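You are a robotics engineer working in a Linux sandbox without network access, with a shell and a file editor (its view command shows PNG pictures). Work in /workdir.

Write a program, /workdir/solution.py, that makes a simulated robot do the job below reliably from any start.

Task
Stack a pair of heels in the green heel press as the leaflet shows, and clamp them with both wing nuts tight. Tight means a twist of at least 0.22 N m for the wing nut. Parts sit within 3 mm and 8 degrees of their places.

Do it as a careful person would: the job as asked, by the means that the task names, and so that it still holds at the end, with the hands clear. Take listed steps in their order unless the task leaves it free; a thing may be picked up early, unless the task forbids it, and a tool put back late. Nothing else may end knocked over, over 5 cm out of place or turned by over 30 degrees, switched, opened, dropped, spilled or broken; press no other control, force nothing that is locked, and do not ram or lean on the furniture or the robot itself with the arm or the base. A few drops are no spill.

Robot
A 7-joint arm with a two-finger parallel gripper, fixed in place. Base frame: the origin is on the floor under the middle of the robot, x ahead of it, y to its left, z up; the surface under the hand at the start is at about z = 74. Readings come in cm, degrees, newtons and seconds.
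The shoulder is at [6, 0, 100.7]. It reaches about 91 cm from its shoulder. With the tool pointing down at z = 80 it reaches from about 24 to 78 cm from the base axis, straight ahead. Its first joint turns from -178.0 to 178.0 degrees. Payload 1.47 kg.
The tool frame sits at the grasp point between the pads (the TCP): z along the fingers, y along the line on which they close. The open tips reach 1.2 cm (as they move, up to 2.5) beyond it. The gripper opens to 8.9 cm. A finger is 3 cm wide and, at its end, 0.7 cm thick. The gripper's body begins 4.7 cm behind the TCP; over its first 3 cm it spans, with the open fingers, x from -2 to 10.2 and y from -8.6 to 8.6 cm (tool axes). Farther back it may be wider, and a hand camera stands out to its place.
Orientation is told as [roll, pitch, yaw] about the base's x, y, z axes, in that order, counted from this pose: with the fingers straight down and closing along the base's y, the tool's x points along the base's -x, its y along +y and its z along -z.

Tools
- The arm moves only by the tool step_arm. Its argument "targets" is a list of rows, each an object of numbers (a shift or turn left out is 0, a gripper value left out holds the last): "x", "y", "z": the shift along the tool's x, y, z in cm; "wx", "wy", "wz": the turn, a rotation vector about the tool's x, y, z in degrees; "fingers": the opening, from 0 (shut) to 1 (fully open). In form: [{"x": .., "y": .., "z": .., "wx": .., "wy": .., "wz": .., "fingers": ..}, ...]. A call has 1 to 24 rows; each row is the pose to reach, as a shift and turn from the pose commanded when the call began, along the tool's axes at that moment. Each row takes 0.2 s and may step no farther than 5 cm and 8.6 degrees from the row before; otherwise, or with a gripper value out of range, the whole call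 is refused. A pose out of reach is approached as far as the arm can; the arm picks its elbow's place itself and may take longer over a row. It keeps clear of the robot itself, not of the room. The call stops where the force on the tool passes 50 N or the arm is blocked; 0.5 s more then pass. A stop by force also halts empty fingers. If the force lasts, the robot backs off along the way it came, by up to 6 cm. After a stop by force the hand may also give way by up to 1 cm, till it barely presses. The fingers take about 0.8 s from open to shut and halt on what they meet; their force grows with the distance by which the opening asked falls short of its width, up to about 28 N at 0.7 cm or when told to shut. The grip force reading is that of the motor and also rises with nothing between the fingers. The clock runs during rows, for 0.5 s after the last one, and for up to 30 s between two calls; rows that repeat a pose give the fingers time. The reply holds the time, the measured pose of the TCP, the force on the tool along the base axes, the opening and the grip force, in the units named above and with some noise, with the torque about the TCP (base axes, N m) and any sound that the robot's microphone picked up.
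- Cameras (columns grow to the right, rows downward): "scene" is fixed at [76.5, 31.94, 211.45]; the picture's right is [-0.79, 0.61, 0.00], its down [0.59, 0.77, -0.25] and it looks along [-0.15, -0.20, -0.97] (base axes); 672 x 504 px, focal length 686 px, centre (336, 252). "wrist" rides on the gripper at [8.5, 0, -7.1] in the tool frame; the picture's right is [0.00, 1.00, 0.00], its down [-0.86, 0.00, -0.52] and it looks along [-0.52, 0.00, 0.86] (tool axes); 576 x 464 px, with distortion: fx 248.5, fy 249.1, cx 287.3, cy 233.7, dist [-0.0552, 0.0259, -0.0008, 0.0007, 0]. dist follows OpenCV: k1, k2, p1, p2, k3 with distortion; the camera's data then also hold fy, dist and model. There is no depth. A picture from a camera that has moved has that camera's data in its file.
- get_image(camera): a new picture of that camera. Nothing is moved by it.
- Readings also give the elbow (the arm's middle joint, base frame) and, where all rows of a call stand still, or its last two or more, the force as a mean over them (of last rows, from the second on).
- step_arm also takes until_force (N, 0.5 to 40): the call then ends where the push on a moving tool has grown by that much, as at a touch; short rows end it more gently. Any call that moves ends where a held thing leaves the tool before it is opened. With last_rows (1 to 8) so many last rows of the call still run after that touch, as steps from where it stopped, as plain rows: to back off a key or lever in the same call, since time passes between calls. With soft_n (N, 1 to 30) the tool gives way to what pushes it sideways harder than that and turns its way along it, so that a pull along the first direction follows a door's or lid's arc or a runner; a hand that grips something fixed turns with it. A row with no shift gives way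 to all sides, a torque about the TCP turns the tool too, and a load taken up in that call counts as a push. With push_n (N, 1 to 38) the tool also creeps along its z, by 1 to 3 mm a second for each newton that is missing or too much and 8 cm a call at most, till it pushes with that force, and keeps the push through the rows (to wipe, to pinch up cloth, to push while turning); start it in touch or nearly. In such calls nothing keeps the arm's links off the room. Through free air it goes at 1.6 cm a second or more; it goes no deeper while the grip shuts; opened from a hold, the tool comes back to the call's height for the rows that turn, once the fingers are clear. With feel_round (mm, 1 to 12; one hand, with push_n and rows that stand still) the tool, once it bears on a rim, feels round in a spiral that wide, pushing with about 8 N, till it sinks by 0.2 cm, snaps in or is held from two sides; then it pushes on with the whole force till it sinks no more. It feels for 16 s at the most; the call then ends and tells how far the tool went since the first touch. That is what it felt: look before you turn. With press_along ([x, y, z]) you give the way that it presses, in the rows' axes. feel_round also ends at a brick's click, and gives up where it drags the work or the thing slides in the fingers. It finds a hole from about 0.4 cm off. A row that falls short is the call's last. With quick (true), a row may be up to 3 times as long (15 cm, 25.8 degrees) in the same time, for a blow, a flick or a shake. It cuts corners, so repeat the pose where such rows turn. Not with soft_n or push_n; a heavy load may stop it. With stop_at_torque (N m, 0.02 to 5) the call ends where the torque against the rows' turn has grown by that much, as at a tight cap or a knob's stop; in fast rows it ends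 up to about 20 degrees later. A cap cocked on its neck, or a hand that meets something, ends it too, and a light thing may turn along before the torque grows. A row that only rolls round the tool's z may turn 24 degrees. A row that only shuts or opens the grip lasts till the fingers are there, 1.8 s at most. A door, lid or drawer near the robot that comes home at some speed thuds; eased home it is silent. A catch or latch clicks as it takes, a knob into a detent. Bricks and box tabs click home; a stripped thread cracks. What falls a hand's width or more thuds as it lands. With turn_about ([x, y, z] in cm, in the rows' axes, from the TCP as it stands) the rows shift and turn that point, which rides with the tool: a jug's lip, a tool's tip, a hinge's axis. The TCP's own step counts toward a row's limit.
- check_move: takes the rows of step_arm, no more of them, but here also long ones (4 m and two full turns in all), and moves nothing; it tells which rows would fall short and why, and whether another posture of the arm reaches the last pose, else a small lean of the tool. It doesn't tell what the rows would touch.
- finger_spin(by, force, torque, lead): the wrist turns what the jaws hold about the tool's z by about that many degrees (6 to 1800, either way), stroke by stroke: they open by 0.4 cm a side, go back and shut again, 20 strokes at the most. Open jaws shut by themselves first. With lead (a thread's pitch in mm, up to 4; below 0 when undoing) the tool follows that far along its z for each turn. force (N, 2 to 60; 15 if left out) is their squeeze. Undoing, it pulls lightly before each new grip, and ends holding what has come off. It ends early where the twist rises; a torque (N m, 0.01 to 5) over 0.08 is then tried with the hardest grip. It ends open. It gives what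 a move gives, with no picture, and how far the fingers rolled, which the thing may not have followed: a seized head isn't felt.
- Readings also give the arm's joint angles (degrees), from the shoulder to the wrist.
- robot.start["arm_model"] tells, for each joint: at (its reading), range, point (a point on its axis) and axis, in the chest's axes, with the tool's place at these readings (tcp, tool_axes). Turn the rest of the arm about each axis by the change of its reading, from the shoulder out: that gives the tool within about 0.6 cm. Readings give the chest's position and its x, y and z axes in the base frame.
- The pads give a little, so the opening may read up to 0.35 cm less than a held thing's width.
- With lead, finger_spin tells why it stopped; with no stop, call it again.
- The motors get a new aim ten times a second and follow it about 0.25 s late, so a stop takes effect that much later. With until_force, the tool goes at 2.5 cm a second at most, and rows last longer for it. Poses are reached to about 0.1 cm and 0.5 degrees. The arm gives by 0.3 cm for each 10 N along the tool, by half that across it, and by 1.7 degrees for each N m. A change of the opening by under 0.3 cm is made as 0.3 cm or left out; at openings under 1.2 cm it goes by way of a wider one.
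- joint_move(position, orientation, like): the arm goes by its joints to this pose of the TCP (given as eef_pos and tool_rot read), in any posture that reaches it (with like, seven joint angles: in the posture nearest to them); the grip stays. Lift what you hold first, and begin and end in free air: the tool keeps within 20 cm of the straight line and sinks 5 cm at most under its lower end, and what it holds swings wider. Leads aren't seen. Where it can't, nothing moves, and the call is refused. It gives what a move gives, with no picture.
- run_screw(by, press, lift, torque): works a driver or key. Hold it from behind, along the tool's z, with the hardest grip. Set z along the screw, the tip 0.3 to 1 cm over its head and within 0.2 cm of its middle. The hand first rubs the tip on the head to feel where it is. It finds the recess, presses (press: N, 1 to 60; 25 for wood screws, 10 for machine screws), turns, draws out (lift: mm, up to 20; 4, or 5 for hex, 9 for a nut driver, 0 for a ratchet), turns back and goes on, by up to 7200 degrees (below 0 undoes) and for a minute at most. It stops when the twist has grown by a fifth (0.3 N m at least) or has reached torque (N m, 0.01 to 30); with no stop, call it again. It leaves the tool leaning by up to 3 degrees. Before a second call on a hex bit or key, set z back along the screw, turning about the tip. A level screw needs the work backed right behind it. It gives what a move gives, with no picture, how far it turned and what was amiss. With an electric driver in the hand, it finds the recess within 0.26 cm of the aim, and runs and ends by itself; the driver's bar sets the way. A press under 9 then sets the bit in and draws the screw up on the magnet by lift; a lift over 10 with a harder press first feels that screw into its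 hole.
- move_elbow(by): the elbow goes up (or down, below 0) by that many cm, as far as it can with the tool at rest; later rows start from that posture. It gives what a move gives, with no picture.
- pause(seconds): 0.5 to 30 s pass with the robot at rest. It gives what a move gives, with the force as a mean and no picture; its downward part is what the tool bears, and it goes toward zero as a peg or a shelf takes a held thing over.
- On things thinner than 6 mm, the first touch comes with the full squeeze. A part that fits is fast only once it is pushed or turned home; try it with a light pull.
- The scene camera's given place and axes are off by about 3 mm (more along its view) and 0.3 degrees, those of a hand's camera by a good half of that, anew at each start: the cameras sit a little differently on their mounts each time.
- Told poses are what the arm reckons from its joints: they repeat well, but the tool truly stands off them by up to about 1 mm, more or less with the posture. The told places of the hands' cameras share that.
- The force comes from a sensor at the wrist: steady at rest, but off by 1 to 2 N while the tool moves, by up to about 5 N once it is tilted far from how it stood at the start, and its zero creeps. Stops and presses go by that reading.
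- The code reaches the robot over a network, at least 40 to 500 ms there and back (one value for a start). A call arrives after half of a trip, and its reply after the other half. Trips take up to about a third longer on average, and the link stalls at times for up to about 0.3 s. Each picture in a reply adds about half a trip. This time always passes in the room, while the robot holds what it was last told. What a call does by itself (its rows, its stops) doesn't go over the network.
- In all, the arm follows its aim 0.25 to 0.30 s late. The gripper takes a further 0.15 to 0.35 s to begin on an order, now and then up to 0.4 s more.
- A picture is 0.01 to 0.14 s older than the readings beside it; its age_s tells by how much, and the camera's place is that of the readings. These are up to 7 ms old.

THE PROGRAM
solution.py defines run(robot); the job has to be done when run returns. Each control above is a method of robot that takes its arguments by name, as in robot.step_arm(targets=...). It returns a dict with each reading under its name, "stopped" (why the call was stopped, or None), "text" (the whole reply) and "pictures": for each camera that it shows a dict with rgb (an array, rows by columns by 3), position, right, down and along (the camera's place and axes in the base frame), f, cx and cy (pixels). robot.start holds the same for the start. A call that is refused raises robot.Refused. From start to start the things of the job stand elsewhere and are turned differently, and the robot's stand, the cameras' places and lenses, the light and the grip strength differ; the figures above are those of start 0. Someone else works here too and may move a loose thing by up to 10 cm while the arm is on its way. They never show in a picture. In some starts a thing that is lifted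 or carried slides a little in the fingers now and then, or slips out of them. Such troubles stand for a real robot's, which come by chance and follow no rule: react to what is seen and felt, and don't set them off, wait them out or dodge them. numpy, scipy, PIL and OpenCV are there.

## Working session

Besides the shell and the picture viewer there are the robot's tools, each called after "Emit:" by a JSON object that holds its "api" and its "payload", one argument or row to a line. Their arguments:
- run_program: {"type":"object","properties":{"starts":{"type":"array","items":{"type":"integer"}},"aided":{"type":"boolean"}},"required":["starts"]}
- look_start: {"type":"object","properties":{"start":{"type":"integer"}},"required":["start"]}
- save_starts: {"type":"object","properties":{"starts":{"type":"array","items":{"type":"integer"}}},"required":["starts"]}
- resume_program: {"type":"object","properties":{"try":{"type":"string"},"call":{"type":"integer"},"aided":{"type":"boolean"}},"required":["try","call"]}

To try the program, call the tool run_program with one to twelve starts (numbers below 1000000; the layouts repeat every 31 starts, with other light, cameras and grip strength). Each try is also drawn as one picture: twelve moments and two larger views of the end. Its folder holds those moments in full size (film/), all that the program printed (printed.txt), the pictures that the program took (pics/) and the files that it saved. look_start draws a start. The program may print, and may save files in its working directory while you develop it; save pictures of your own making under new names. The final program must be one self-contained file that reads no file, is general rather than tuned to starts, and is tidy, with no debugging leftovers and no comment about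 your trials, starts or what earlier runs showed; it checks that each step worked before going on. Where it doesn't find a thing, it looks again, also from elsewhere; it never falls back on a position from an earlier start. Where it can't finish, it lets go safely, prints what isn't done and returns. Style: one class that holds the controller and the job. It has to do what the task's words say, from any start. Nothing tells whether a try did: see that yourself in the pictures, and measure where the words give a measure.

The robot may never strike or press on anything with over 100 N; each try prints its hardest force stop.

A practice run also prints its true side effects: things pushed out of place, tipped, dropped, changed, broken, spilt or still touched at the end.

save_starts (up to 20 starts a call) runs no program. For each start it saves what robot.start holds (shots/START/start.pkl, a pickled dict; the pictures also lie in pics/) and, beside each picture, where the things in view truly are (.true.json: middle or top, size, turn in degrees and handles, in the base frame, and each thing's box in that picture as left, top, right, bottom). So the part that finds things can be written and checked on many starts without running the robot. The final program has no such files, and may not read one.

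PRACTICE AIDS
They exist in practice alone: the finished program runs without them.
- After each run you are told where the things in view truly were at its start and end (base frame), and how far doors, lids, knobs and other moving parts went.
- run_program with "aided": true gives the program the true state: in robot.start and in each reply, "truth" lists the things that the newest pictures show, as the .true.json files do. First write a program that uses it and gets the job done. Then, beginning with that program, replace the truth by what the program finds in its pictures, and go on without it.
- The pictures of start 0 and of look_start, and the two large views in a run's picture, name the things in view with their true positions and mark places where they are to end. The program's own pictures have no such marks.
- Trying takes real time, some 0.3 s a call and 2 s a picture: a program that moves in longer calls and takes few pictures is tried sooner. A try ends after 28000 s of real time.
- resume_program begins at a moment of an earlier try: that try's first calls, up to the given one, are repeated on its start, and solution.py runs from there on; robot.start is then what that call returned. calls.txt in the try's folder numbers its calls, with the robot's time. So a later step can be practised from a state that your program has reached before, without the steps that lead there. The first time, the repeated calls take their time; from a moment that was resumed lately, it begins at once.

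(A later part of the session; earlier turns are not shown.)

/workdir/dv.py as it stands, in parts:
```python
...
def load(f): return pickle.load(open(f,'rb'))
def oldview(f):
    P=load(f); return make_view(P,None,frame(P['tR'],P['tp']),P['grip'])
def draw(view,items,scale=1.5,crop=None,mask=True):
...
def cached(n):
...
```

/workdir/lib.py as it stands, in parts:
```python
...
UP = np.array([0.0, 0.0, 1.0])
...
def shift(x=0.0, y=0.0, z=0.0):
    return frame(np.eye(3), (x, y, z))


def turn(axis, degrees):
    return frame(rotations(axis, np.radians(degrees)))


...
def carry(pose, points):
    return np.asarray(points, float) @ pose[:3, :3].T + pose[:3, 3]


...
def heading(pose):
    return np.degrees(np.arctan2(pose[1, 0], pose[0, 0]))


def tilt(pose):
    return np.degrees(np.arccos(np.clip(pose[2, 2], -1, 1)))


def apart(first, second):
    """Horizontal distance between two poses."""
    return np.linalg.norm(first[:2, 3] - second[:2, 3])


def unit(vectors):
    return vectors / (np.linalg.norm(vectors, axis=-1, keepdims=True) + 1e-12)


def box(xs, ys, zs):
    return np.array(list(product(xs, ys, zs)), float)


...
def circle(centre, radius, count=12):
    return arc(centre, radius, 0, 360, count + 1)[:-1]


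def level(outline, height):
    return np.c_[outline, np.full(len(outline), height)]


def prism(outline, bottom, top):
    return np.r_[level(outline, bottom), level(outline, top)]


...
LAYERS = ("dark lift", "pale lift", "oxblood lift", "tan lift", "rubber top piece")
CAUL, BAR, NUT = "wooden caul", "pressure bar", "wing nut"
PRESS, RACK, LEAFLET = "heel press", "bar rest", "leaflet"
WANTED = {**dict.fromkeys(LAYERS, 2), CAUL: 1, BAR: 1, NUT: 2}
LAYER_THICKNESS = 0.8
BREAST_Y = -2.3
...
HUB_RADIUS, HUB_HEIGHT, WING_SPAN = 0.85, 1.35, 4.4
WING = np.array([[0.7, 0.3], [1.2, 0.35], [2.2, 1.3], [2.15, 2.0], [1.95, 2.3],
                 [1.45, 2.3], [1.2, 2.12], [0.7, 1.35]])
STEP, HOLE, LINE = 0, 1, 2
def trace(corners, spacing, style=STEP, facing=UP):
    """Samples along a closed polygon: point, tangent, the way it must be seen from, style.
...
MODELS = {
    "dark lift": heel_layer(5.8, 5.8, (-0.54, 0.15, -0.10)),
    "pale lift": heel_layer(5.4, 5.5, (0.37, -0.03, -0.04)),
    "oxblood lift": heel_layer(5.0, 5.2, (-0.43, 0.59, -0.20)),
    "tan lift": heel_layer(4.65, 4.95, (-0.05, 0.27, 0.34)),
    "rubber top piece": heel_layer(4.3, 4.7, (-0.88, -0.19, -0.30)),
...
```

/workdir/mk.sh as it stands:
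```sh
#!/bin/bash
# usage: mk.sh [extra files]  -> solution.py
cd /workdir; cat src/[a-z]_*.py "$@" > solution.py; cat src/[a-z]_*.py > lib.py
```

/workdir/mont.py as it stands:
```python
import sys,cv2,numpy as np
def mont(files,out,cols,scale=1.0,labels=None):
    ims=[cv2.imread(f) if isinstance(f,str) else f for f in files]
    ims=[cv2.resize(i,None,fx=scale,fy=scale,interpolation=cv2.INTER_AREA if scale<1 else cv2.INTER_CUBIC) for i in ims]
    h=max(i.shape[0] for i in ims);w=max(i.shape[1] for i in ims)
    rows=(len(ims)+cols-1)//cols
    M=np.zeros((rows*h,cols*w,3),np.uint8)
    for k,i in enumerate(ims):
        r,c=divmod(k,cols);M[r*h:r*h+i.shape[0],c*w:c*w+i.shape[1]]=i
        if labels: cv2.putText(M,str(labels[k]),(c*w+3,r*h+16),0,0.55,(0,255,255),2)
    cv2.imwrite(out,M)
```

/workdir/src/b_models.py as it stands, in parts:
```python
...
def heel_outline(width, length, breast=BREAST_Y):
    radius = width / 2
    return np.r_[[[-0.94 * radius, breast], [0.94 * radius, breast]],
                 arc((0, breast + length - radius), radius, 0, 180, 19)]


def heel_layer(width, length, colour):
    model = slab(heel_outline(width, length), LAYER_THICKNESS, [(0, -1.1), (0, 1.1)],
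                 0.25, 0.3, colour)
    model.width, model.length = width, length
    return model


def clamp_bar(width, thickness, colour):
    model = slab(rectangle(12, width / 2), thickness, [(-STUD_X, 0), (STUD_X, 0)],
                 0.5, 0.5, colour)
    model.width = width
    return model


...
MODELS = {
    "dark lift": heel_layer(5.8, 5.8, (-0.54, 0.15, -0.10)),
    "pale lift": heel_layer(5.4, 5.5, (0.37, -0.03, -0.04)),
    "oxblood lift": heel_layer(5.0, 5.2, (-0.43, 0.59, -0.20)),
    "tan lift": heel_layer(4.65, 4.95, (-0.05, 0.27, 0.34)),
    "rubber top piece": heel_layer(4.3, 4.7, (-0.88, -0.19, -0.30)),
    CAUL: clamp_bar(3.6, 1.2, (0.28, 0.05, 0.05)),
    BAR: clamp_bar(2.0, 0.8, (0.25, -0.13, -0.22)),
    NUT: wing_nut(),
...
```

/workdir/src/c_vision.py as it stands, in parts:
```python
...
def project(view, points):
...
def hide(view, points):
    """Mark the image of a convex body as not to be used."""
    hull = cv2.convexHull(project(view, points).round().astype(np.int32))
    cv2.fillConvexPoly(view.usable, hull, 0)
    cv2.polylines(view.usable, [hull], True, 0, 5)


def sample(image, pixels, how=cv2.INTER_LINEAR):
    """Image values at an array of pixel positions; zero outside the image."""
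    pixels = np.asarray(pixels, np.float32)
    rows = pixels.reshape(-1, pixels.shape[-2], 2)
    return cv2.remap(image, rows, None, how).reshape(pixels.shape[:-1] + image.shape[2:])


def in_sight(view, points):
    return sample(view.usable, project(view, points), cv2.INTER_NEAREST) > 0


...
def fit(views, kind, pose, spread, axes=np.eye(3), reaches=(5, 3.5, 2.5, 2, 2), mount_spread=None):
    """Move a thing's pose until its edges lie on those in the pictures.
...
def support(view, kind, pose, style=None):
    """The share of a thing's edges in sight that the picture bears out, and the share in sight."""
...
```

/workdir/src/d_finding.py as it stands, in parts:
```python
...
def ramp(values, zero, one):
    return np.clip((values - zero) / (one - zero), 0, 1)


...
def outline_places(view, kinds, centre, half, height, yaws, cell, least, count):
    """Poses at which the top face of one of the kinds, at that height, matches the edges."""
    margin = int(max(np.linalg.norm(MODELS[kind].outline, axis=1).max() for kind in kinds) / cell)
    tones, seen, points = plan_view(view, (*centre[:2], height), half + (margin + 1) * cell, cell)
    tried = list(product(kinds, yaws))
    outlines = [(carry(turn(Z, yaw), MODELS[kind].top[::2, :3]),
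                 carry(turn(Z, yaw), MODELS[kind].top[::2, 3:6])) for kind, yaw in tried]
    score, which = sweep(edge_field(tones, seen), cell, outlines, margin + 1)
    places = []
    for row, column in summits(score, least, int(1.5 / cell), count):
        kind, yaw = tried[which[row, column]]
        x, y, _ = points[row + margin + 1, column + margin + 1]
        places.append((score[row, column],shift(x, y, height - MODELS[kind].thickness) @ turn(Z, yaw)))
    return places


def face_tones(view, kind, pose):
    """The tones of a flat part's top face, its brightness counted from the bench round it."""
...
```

```bash
cd /workdir && cat > t4.py <<'E'
from dv import *
acc={}
def add(key,v,pose,us,vs,z):
    G=np.stack(np.broadcast_arrays(us,vs[:,None],z),-1)
    px=project(v,carry(pose,G)); ok=sample(v.usable,px,cv2.INTER_NEAREST)[...,None].astype(float)
    a=acc.setdefault(key,[0,0,us,vs]); a[0]=a[0]+sample(v.rgb,px)*ok; a[1]=a[1]+ok
for n in range(12):
    V,Q,Ls,T=cached(n)
    for t in T:
        k=t['name']
        if k not in MODELS or k in(NUT,LEAFLET) or t['tilt']>0.5: continue
        m=MODELS[k]
        Tp=shift(*t['centre'][:2],t['foot_top_z'][0]+.05)@turn(Z,t['yaw'])
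        if k in LAYERS: Tp=Tp@shift(0,-(BREAST_Y+m.length/2),0)
        for tag,v in V.items():
            if np.linalg.norm(v.eye[:3,3]-Tp[:3,3])>(30 if k in LAYERS else 36): continue
            p=fit([v],k,Tp,(.2,.2,.02,0,0,1)); s,vis=support(v,k,p)
            if s<(.7 if k!=RACK else .5) or vis<.6: continue
            if k in LAYERS: add(k,v,p,np.arange(-3.5,3.501,.02),np.arange(4,-3.001,-.02),.8)
            elif k==RACK: add(k,v,p,np.arange(-14,14.001,.02),np.arange(5.5,-5.501,-.02),1.2)
            else: add(k,v,p,np.arange(-14,14.001,.02),np.arange(2.5,-2.501,-.02),m.thickness)
def edge(prof,ax,lo,hi):
    d=np.linalg.norm(np.gradient(cv2.GaussianBlur(prof[None],(0,0),1.5)[0],axis=0),axis=1); k=(ax>lo)&(ax<hi); return round(float(ax[k][d[k].argmax()]),2)
ims={}
for k,(s,w,us,vs) in acc.items():
    I=s/np.maximum(w,1); ims[k]=np.clip(255*(I/255)**.7,0,255).astype(np.uint8)[:,:,::-1].copy()
    row=lambda v0,r=.1:I[abs(vs-v0)<r].mean(0); col=lambda u0,r=.1:I[:,abs(us-u0)<r].mean(1)
    if k in LAYERS:
        m=MODELS[k]; cy=BREAST_Y+m.length-m.width/2
        print(k,int(w.max()),'breast',edge(col(0,1),vs,-3,-1.8),'back',edge(col(0,.3),vs,1.8,4),'wide',edge(row(cy),us,-3.5,-1),edge(row(cy),us,1,3.5),'low',edge(row(-2),us,-3.5,-1),edge(row(-2),us,1,3.5),'holes',[edge(col(0,.06),vs,a,a+.5) for a in(-1.6,-1.1,.6,1.1)])
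    elif k!=RACK: print(k,int(w.max()),'ends',edge(row(0,.7),us,-14,-11.4),edge(row(0,.7),us,11.4,14),'sides',edge(col(0,9),vs,-2.5,0),edge(col(0,9),vs,0,2.5),'holes',[edge(row(0),us,a,a+.8) for a in(-11.3,-10.5,9.7,10.5)],[edge(col(10.5),vs,a,a+.8) for a in(-.8,0)])
mont([ims[k] for k in LAYERS],'v/b.png',5,.8)
cv2.imwrite('v/a.png',np.vstack([cv2.resize(cv2.imread('v/b.png'),(1401,281)),ims[CAUL],ims[BAR],ims[RACK]]))
E
python t4.py
```

```text
pale lift 23 breast -2.3 back 3.2 wide -2.68 2.7 low -2.56 2.54 holes [-1.32, -0.88, 0.9, 1.32]
tan lift 25 breast -2.28 back 2.62 wide -2.28 2.3 low -2.18 2.16 holes [-1.32, -0.88, 0.9, 1.34]
rubber top piece 28 breast -2.3 back 2.4 wide -2.14 2.14 low -2.04 2.04 holes [-1.32, -0.88, 0.9, 1.34]
pressure bar 43 ends -12.02 12.0 sides -1.02 1.0 holes [-10.98, -10.06, 10.06, 10.96] [-0.44, 0.44]
wooden caul 19 ends -12.02 12.02 sides -1.8 1.8 holes [-11.0, -10.06, 10.06, 10.98] [-0.44, 0.46]
oxblood lift 19 breast -2.28 back 2.88 wide -2.9 2.48 low -2.8 2.88 holes [-1.3, -0.88, 0.9, 1.32]
dark lift 12 breast -2.72 back 3.86 wide -2.86 3.32 low -2.72 2.94 holes [-1.32, -0.86, 0.88, 1.34]
```

View /workdir/v/a.png

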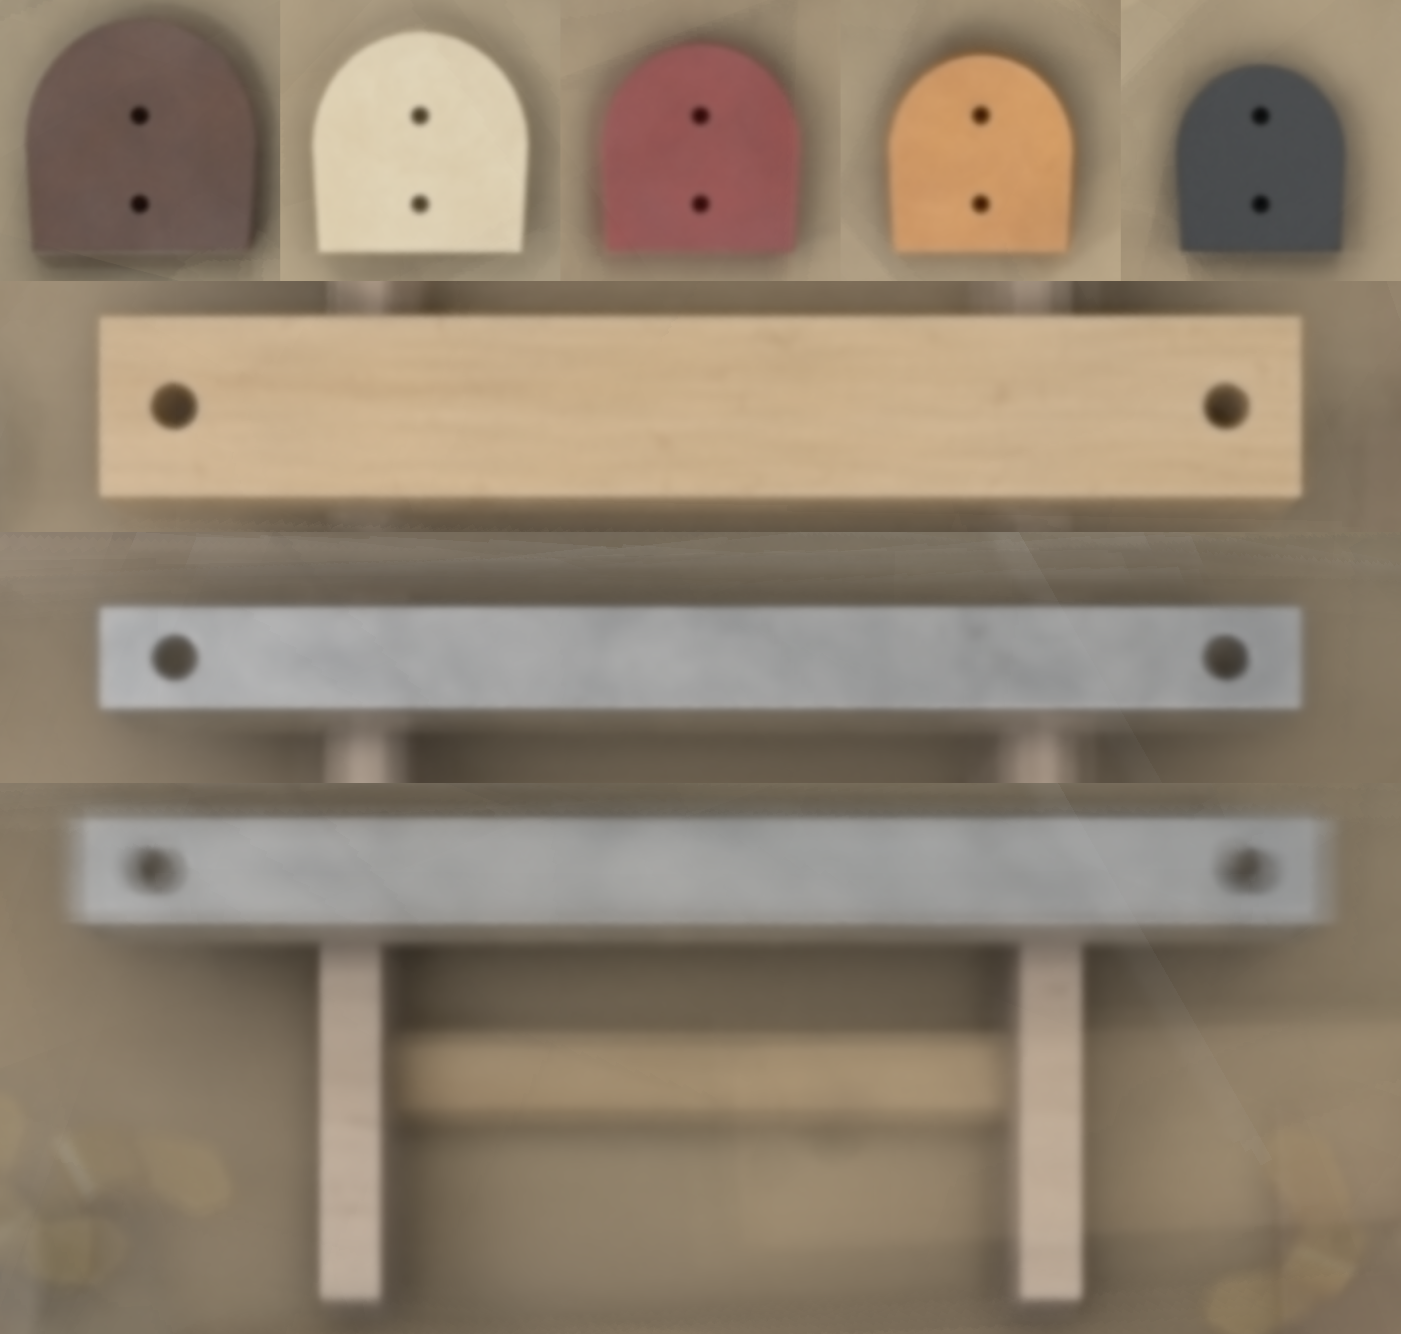

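```bash
cd /workdir && python - <<'E'
s=open('src/b_models.py').read()
s=s.replace("0.25, 0.3, colour)","0.22, 0.3, colour)").replace("0.5, 0.5, colour)","0.46, 0.5, colour)")
s=s.replace('''heel_layer(5.8, 5.8, (-0.54, 0.15, -0.10))''','heel_layer(5.8, 5.8, (-0.54, 0.14, -0.11))').replace('(-0.43, 0.59, -0.20)','(-0.44, 0.56, -0.21)').replace('heel_layer(4.65, 4.95, (-0.05, 0.27, 0.34))','heel_layer(4.6, 4.9, (-0.06, 0.27, 0.30))').replace('(-0.88, -0.19, -0.30)','(-0.9, -0.18, -0.29)').replace('(0.28, 0.05, 0.05)','(0.4, 0.06, 0.05)').replace('(0.25, -0.13, -0.22)','(0.4, -0.14, -0.24)')
s=s.replace("-0.94 * radius, breast], [0.94 * radius","-0.945 * radius, breast], [0.945 * radius")
open('src/b_models.py','w').write(s)
E
./mk.sh; cat > t5.py <<'E'
from dv import *
ims=[]
for n in range(12):
    V,Q,Ls,T=cached(n)
    for t in T:
        if t['name']!=NUT: continue
        v=min(V.values(),key=lambda v:np.linalg.norm(v.eye[:3,3]-t['centre'])+100*(not in_sight(v,np.array(t['centre'])+box((-2,2),(-2,2),(0,))).all()))
        c=project(v,np.array(t['centre'])); r=36
        cut=lambda a:cv2.resize(cv2.getRectSubPix(a,(2*r,2*r),tuple(map(float,c))),None,fx=2,fy=2,interpolation=cv2.INTER_CUBIC)
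        T3=cv2.GaussianBlur(v.tones,(0,0),.7)
        brass=np.clip((T3[...,2]-.9*T3[...,1])/.5,0,1)*255
        ims.append(np.hstack([np.clip(cut(v.rgb)[:,:,::-1]*1.2,0,255),cut(brass)[...,None].repeat(3,2).clip(0,255)]).astype(np.uint8))
mont(ims,'v/a.png',6)
E
python t5.py
```

```text
(no output)
```

View /workdir/v/a.png

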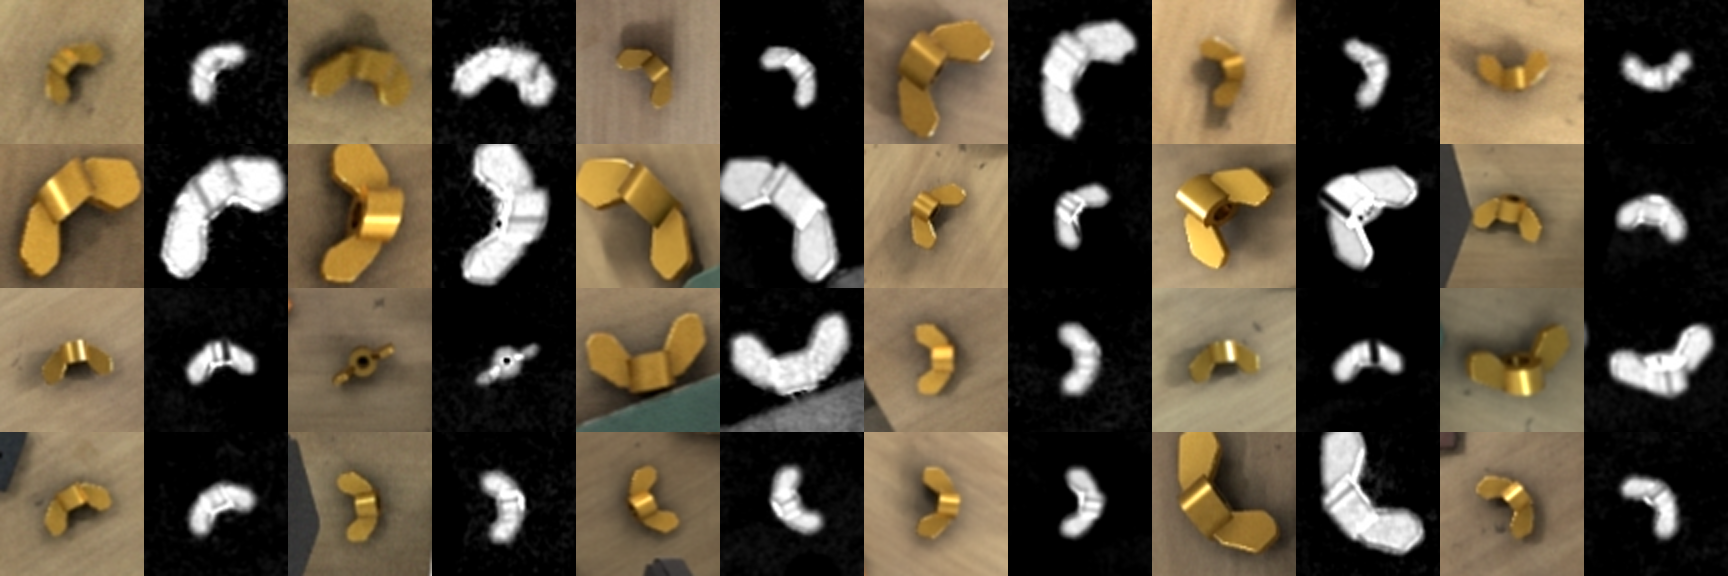

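```bash
cd /workdir && python - <<'E'
s=open('src/d_finding.py').read()
s=s.replace("places.append((score[row, column],shift(x, y, height - MODELS[kind].thickness) @ turn(Z, yaw)))","places.append(shift(x, y, height - MODELS[kind].thickness) @ turn(Z, yaw))")
s+='''def colour_gap(tones, kind):
    return np.linalg.norm((tones - MODELS[kind].colour) / (0.35, 0.12, 0.13))


def sighting(view, kind, pose):
    """A part as one picture shows it; `trust` tells how well, and how much of it, is seen."""
    agree, seen = support(view, kind, pose)
    if kind == NUT:
        sound = agree > 0.45 and brass_overlap(view, pose) > 0.55
    else:
        holes, holes_seen = support(view, kind, pose, HOLE)
        sound = (agree > 0.55 and holes > 0.35 and holes_seen > 0.4
                 and colour_gap(face_tones(view, kind, pose), kind) < 2.4)
    return SimpleNamespace(kind=kind, pose=pose, views=[view], agree=agree, seen=seen,
                           trust=agree * seen if sound and seen > 0.5 else 0.0)


def settle_flat(views, kind, pose):
    """Fit a flat part as lying level, or as propped up on something if that fits clearly better."""
    reaches = (6, 5, 3.5, 2.5, 2, 2)
    flat = fit(views, kind, pose, (0.5, 0.5, 0.05, 0, 0, 8), reaches=reaches)
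    propped = fit(views, kind, flat, (0.5, 0.5, 0.7, 4, 6, 3), flat[:3, :3], reaches)
    gain = np.mean([support(v, kind, propped)[0] - support(v, kind, flat)[0] for v in views])
    return propped if gain > (0.02 if kind == CAUL else 0.1) else flat


def spot_bars(view, kind, centre, half, bottoms):
    found = [sighting(view, kind, settle_flat([view], kind, pose)) for bottom in bottoms
             for pose in outline_places(view, [kind], centre, half, bottom + MODELS[kind].thickness,
                                        range(0, 180, 2), 0.25, 0.35, 3)
             if colour_gap(face_tones(view, kind, pose), kind) < 3]
    return sorted((part for part in found if part.trust), key=lambda part: -part.trust)[:1]


def spot_layers(view, centre, half, bottom):
    found = []
    for pose in outline_places(view, LAYERS, centre, half, bottom + LAYER_THICKNESS,
                               range(0, 360, 15), 0.2, 0.38, 25):
        tones = face_tones(view, LAYERS[-1], pose)
        kind = min(LAYERS, key=lambda kind: colour_gap(tones, kind))
        if colour_gap(tones, kind) < 2.6 and all(apart(pose, part.pose) > 3 for part in found):
            part = sighting(view, kind, settle_flat([view], kind, pose))
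            if part.trust:
                found.append(part)
    return found


def brass(view):
    """How much each pixel looks like brass."""
    if not hasattr(view, "brass"):
        _, red, yellow = np.moveaxis(cv2.GaussianBlur(view.tones, (0, 0), 0.7), 2, 0)
        likeness = ramp(yellow - 0.9 * red, 0.17, 0.3) * ramp(yellow, 0.15, 0.3)
        view.brass = cv2.morphologyEx(likeness, cv2.MORPH_CLOSE, np.ones((3, 3)))
    return view.brass * view.usable


def nut_image(view, pose, corner, size):
    image = np.zeros((size, size), np.uint8)
    for piece in MODELS[NUT].pieces:
        pixels = (project(view, carry(pose, piece)) - corner) * 16
        cv2.fillConvexPoly(image, cv2.convexHull(pixels.astype(np.int32)), 1, shift=4)
    return image


def nut_window(view, pose):
    """Corner and size of a square of the picture round a nut."""
    middle = carry(pose, (0, 0, 1.1))
    half = int(3.6 * view.focal[0] / ((middle - view.eye[:3, 3]) @ view.eye[:3, 2]).clip(5))
    return project(view, middle).round() - half, 2 * half + 1


def cut_out(image, corner, size):
    return cv2.warpAffine(image, np.c_[np.eye(2), -corner], (size, size))


def brass_overlap(view, pose):
    window = nut_window(view, pose)
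    drawn = nut_image(view, pose, *window) * cut_out(view.usable, *window)
    seen = cut_out(brass(view), *window)
    return (drawn * seen).sum() / max(np.maximum(drawn, seen).sum(), 1)


def on_level(view, pixel, height):
    """The point at a given height that shows at a pixel."""
    ray = cv2.undistortPoints(np.array([[(pixel - view.centre) / view.focal]]), np.eye(3),
                              view.lens)[0, 0]
    ray = view.eye[:3, :3] @ np.r_[ray, 1]
    return view.eye[:3, 3] + ray * (height - view.eye[2, 3]) / min(ray[2], -1e-3)


NUT_RESTS = ([turn(Z, yaw) for yaw in range(0, 180, 15)]
             + [turn(Z, yaw) @ shift(0, 1.1, HUB_RADIUS) @ turn(X, 90) @ turn(Z, roll)
                for yaw in range(0, 360, 15) for roll in (-17, 0, 17)])


def settle_nut(views, pose):
    spread = (0.3, 0.3, 0.3, 0, 0, 10) if tilt(pose) < 45 else (0.3, 0.06, 0.3, 1, 10, 10)
    if tilt(pose) < 45:
        return fit(views, NUT, pose, (0.3, 0.3, 0.05, 0, 0, 10))
    return fit(views, NUT, pose, (0.3, 0.05, 0.3, 1, 10, 10),
               np.c_[unit(np.cross(UP, pose[:3, 2])), UP, unit(pose[:3, 2] * (1, 1, 0))])


def spot_nuts(view, centre, half, bottom):
    _, _, stats, middles = cv2.connectedComponentsWithStats((brass(view) > 0.5).astype(np.uint8))
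    found = []
    for area, middle in zip(stats[1:, cv2.CC_STAT_AREA], middles[1:]):
        x, y, _ = point = on_level(view, middle, bottom + 1)
        size = area * ((point - view.eye[:3, 3]) @ view.eye[:3, 2] / view.focal[0]) ** 2
        if not 1.8 < size < 14 or abs(point[:2] - centre[:2]).max() > half:
            continue
        rated = []
        for rest in NUT_RESTS:
            pose = shift(x, y, bottom) @ rest
            corner, width = nut_window(view, pose)
            drawn = np.argwhere(nut_image(view, pose, corner, width)).mean(0)[::-1] + corner
            pose = shift(*(point - on_level(view, drawn, bottom + 1))) @ pose
            rated.append((brass_overlap(view, pose), pose))
        part = sighting(view, NUT, settle_nut([view], max(rated, key=lambda entry: entry[0])[1]))
        if part.trust and all(apart(part.pose, other.pose) > 2 for other in found):
            found.append(part)
    return found


'''
s=s.replace("    spread = (0.3, 0.3, 0.3, 0, 0, 10) if tilt(pose) < 45 else (0.3, 0.06, 0.3, 1, 10, 10)\n","")
open('src/d_finding.py','w').write(s)
E
./mk.sh; cat >> dv.py <<'E'
def centre_of(k,p):
    if k==NUT: return carry(p,(0,0,1.15))
    m=MODELS[k]; return carry(p,(0,BREAST_Y+m.length/2 if k in LAYERS else 0,m.thickness/2))
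E
cat > t6.py <<'E'
from dv import *
import sys
rows={};fp=[];cnt={};ims=[]
for n in range(12):
    V,Q,Ls,T=cached(n); t0=time.time(); seen={i:0 for i,t in enumerate(T) if t['name'] in WANTED}
    for tag,v in V.items():
        c=v.eye[:3,3]
        F=spot_bars(v,CAUL,c,34,(74,75.2))+spot_bars(v,BAR,c,34,(75.2,74))
        for f in F: hide(v,carry(f.pose,MODELS[f.kind].pieces[0]))
        F+=spot_layers(v,c,32,74)+spot_nuts(v,c,32,74)
        for f in F:
            cc=centre_of(f.kind,f.pose)
            m=[i for i,t in enumerate(T) if t['name']==f.kind and np.linalg.norm(cc[:2]-t['centre'][:2])<1.2]
            if not m: fp.append((n,tag,f.kind,round(f.trust,2),cc.round(1))); continue
            t=T[m[0]]; seen[m[0]]+=1
            dy=(heading(f.pose)-t['yaw']+180)%360-180
            if f.kind in(CAUL,BAR,NUT): dy=(dy+90)%180-90
            rows.setdefault(f.kind if f.kind not in LAYERS else 'lift',[]).append((f.agree,f.seen,np.linalg.norm((cc-t['centre'])[:2]),(cc-t['centre'])[2],dy,tilt(f.pose)-t['tilt'],brass_overlap(v,f.pose) if f.kind==NUT else support(v,f.kind,f.pose,HOLE)[0]))
            if f.kind==NUT and np.linalg.norm(cc-c)<26 and len(ims)<18: ims.append(draw(v,[(NUT,f.pose)],3,(cc,45),False))
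    print(n,'%.1f'%((time.time()-t0)/9),list(seen.values()))
for k,r in rows.items(): print(k,len(r)); print(np.percentile(r,[0,5,50,95,100],axis=0))
print(fp); mont(ims,'v/a.png',6)
E
python t6.py
```

```text
0 1.3 [3, 3, 5, 4, 3, 3, 7, 4, 7, 7, 6, 6, 2, 7]
1 1.3 [5, 5, 4, 4, 2, 1, 4, 5, 1, 3, 4, 7, 1, 6]
2 1.1 [3, 2, 2, 4, 7, 4, 8, 4, 6, 7, 2, 5, 1, 2]
3 1.3 [3, 3, 5, 4, 4, 7, 8, 2, 2, 8, 3, 4, 5, 6]
4 1.5 [3, 1, 3, 7, 4, 1, 4, 3, 5, 7, 8, 3, 6, 2]
5 1.6 [6, 3, 9, 3, 2, 1, 8, 3, 1, 4, 2, 5, 5, 1]
6 1.4 [1, 4, 7, 3, 5, 1, 7, 2, 5, 3, 6, 6, 3, 3]
7 1.5 [3, 2, 4, 3, 4, 5, 7, 5, 2, 7, 4, 6, 8, 2]
8 1.6 [7, 3, 0, 9, 5, 2, 4, 3, 2, 6, 3, 7, 2, 6]
9 1.0 [5, 4, 3, 2, 3, 3, 7, 4, 4, 5, 7, 3, 2, 2]
10 1.2 [3, 0, 6, 5, 6, 8, 1, 3, 5, 6, 3, 3, 1, 3]
11 1.5 [4, 5, 4, 3, 0, 2, 8, 6, 3, 3, 1, 6, 7, 4]
wooden caul 49
[[  0.67   0.56   0.03  -0.4   -1.28 -10.73   0.  ]
 [  0.76   0.58   0.06  -0.22  -0.45  -4.18   0.  ]
 [  0.94   0.94   0.13   0.08  -0.03   0.16   0.  ]
 [  0.98   1.     0.47   0.8    0.84   2.29   0.  ]
 [  0.98   1.     0.62   0.94   1.55   6.35   0.  ]]
pressure bar 61
[[ 0.71  0.55  0.02 -1.2  -1.25  0.    0.  ]
 [ 0.73  0.56  0.05 -0.72 -0.79  0.    0.  ]
 [ 0.88  0.81  0.2   0.   -0.19  0.    0.  ]
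 [ 0.96  1.    0.87  0.16  0.41  4.45  0.  ]
 [ 0.98  1.    0.94  0.43  1.05  5.    0.  ]]
lift 493
[[ 0.56  0.51  0.   -0.29 -4.43  0.    0.36]
 [ 0.75  0.67  0.04 -0.01 -0.85  0.    0.8 ]
 [ 0.88  1.    0.15 -0.    0.05  0.    0.93]
 [ 0.95  1.    0.35  0.    1.11  0.    0.98]
 [ 0.98  1.    0.57  0.54  3.33 13.77  0.99]]
wing nut 87
[[  0.49   0.57   0.    -0.05 -75.79  -0.84   0.57]
 [  0.57   0.71   0.04   0.03  -7.72  -0.42   0.65]
 [  0.74   1.     0.2    0.05   0.19   0.     0.81]
 [  0.85   1.     0.47   0.06   4.24   0.31   0.9 ]
 [  0.88   1.     0.71   0.07  31.51   1.38   0.92]]
[(1, 'p4', 'pressure bar', np.float64(0.67), array([ 76.4, -15.3,  74.7])), (3, 'p1', 'wooden caul', np.float64(0.49), array([ 46.8, -14. ,  76. ])), (3, 'p4', 'wooden caul', np.float64(0.46), array([ 47.6, -14.4,  74.7])), (5, 'p3', 'wooden caul', np.float64(0.48), array([46.8, -3.5, 76.1])), (8, 's2', 'pressure bar', np.float64(0.36), array([103.6,  -8.2,  75.6])), (11, 'p1', 'wooden caul', np.float64(0.46), array([47.1, -8.6, 76.1])), (11, 'p2', 'wooden caul', np.float64(0.39), array([47.6, -9. , 75.6])), (11, 's2', 'pressure bar', np.float64(0.39), array([104.6,   6.3,  74.4]))]
```

View /workdir/v/a.png

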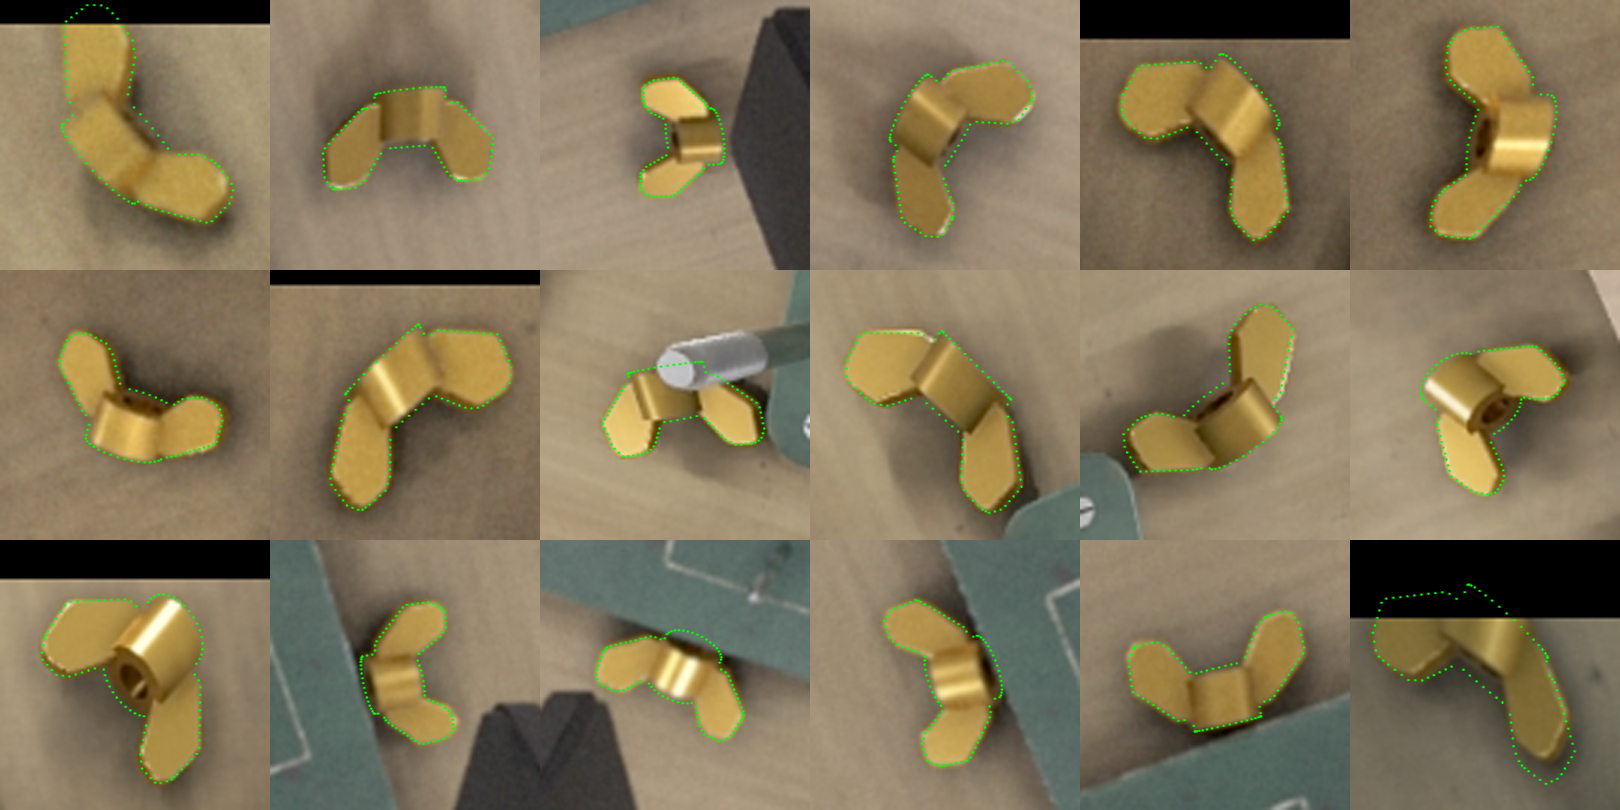

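```bash
cd /workdir && cat > t7.py <<'E'
from dv import *
D=[]
for n in range(12):
    V,Q,Ls,T=cached(n)
    for tag,v in V.items():
        c=v.eye[:3,3]
        for f in spot_nuts(v,c,32,74):
            if f.seen>.97 and f.agree>.6 and np.linalg.norm(f.pose[:3,3]-c)<27: D.append([v,f.pose])
for i in range(11):
    v=oldview(f'runs/006_start4/n{i}.pkl'); v.eye=v.told@load('v/cal4.pkl')[1]
    for f in spot_nuts(v,v.eye[:3,3],32,74):
        if f.seen>.97 and f.agree>.6 and np.linalg.norm(f.pose[:3,3]-v.eye[:3,3])<27: D.append([v,f.pose])
print(len(D),[round(tilt(p)) for v,p in D])
x=np.r_[.85,.8,1.3,.17,WING.ravel()]
def setm(x):
    W=x[4:].reshape(-1,2); wing=prism(W,-x[3],x[3])[:,[0,2,1]]
    MODELS[NUT].pieces=[np.r_[level(circle((0,0),x[0],24),0),level(circle((0,0),x[1],24),x[2])],wing,wing*(-1,1,1)]
    MODELS[NUT].edges=trace(level(circle((0,0),.4,48),x[2]),.15,HOLE)
def cost():
    return -np.mean([support(v,NUT,p)[0] for v,p in D])
for it in range(4):
    setm(x)
    for d in D: d[1]=settle_nut([d[0]],d[1])
    c0=cost()
    for i in range(len(x)):
        for s in(1,-1):
            for k in range(3):
                y=x.copy(); y[i]+=s*(.05 if it<2 else .025); setm(y); c=cost()
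                if c<c0-2e-4: x,c0=y,c
                else: break
    print(c0,x[:4],x[4:].reshape(-1,2).round(2).tolist())
E
python t7.py
```

```text
17 [90, 90, 90, 91, 90, 90, 90, 90, 90, 90, 89, 90, 90, 90, 90, 0, 0]
-0.7970536207872678 [0.8  0.8  1.3  0.17] [[0.75, 0.25], [1.2, 0.35], [2.2, 1.25], [2.15, 2.05], [1.95, 2.3], [1.45, 2.3], [1.2, 2.12], [0.7, 1.35]]
-0.8078147072276054 [0.8  0.8  1.3  0.17] [[0.8, 0.25], [1.2, 0.35], [2.2, 1.25], [2.15, 2.05], [1.95, 2.3], [1.5, 2.3], [1.2, 2.12], [0.7, 1.35]]
-0.8140478422216875 [0.8  0.8  1.28 0.17] [[0.8, 0.25], [1.2, 0.35], [2.2, 1.25], [2.15, 2.05], [1.92, 2.3], [1.5, 2.3], [1.2, 2.12], [0.7, 1.35]]
-0.8214573145482958 [0.8  0.83 1.25 0.17] [[0.82, 0.28], [1.2, 0.35], [2.2, 1.25], [2.15, 2.05], [1.92, 2.3], [1.5, 2.3], [1.2, 2.12], [0.7, 1.38]]
```

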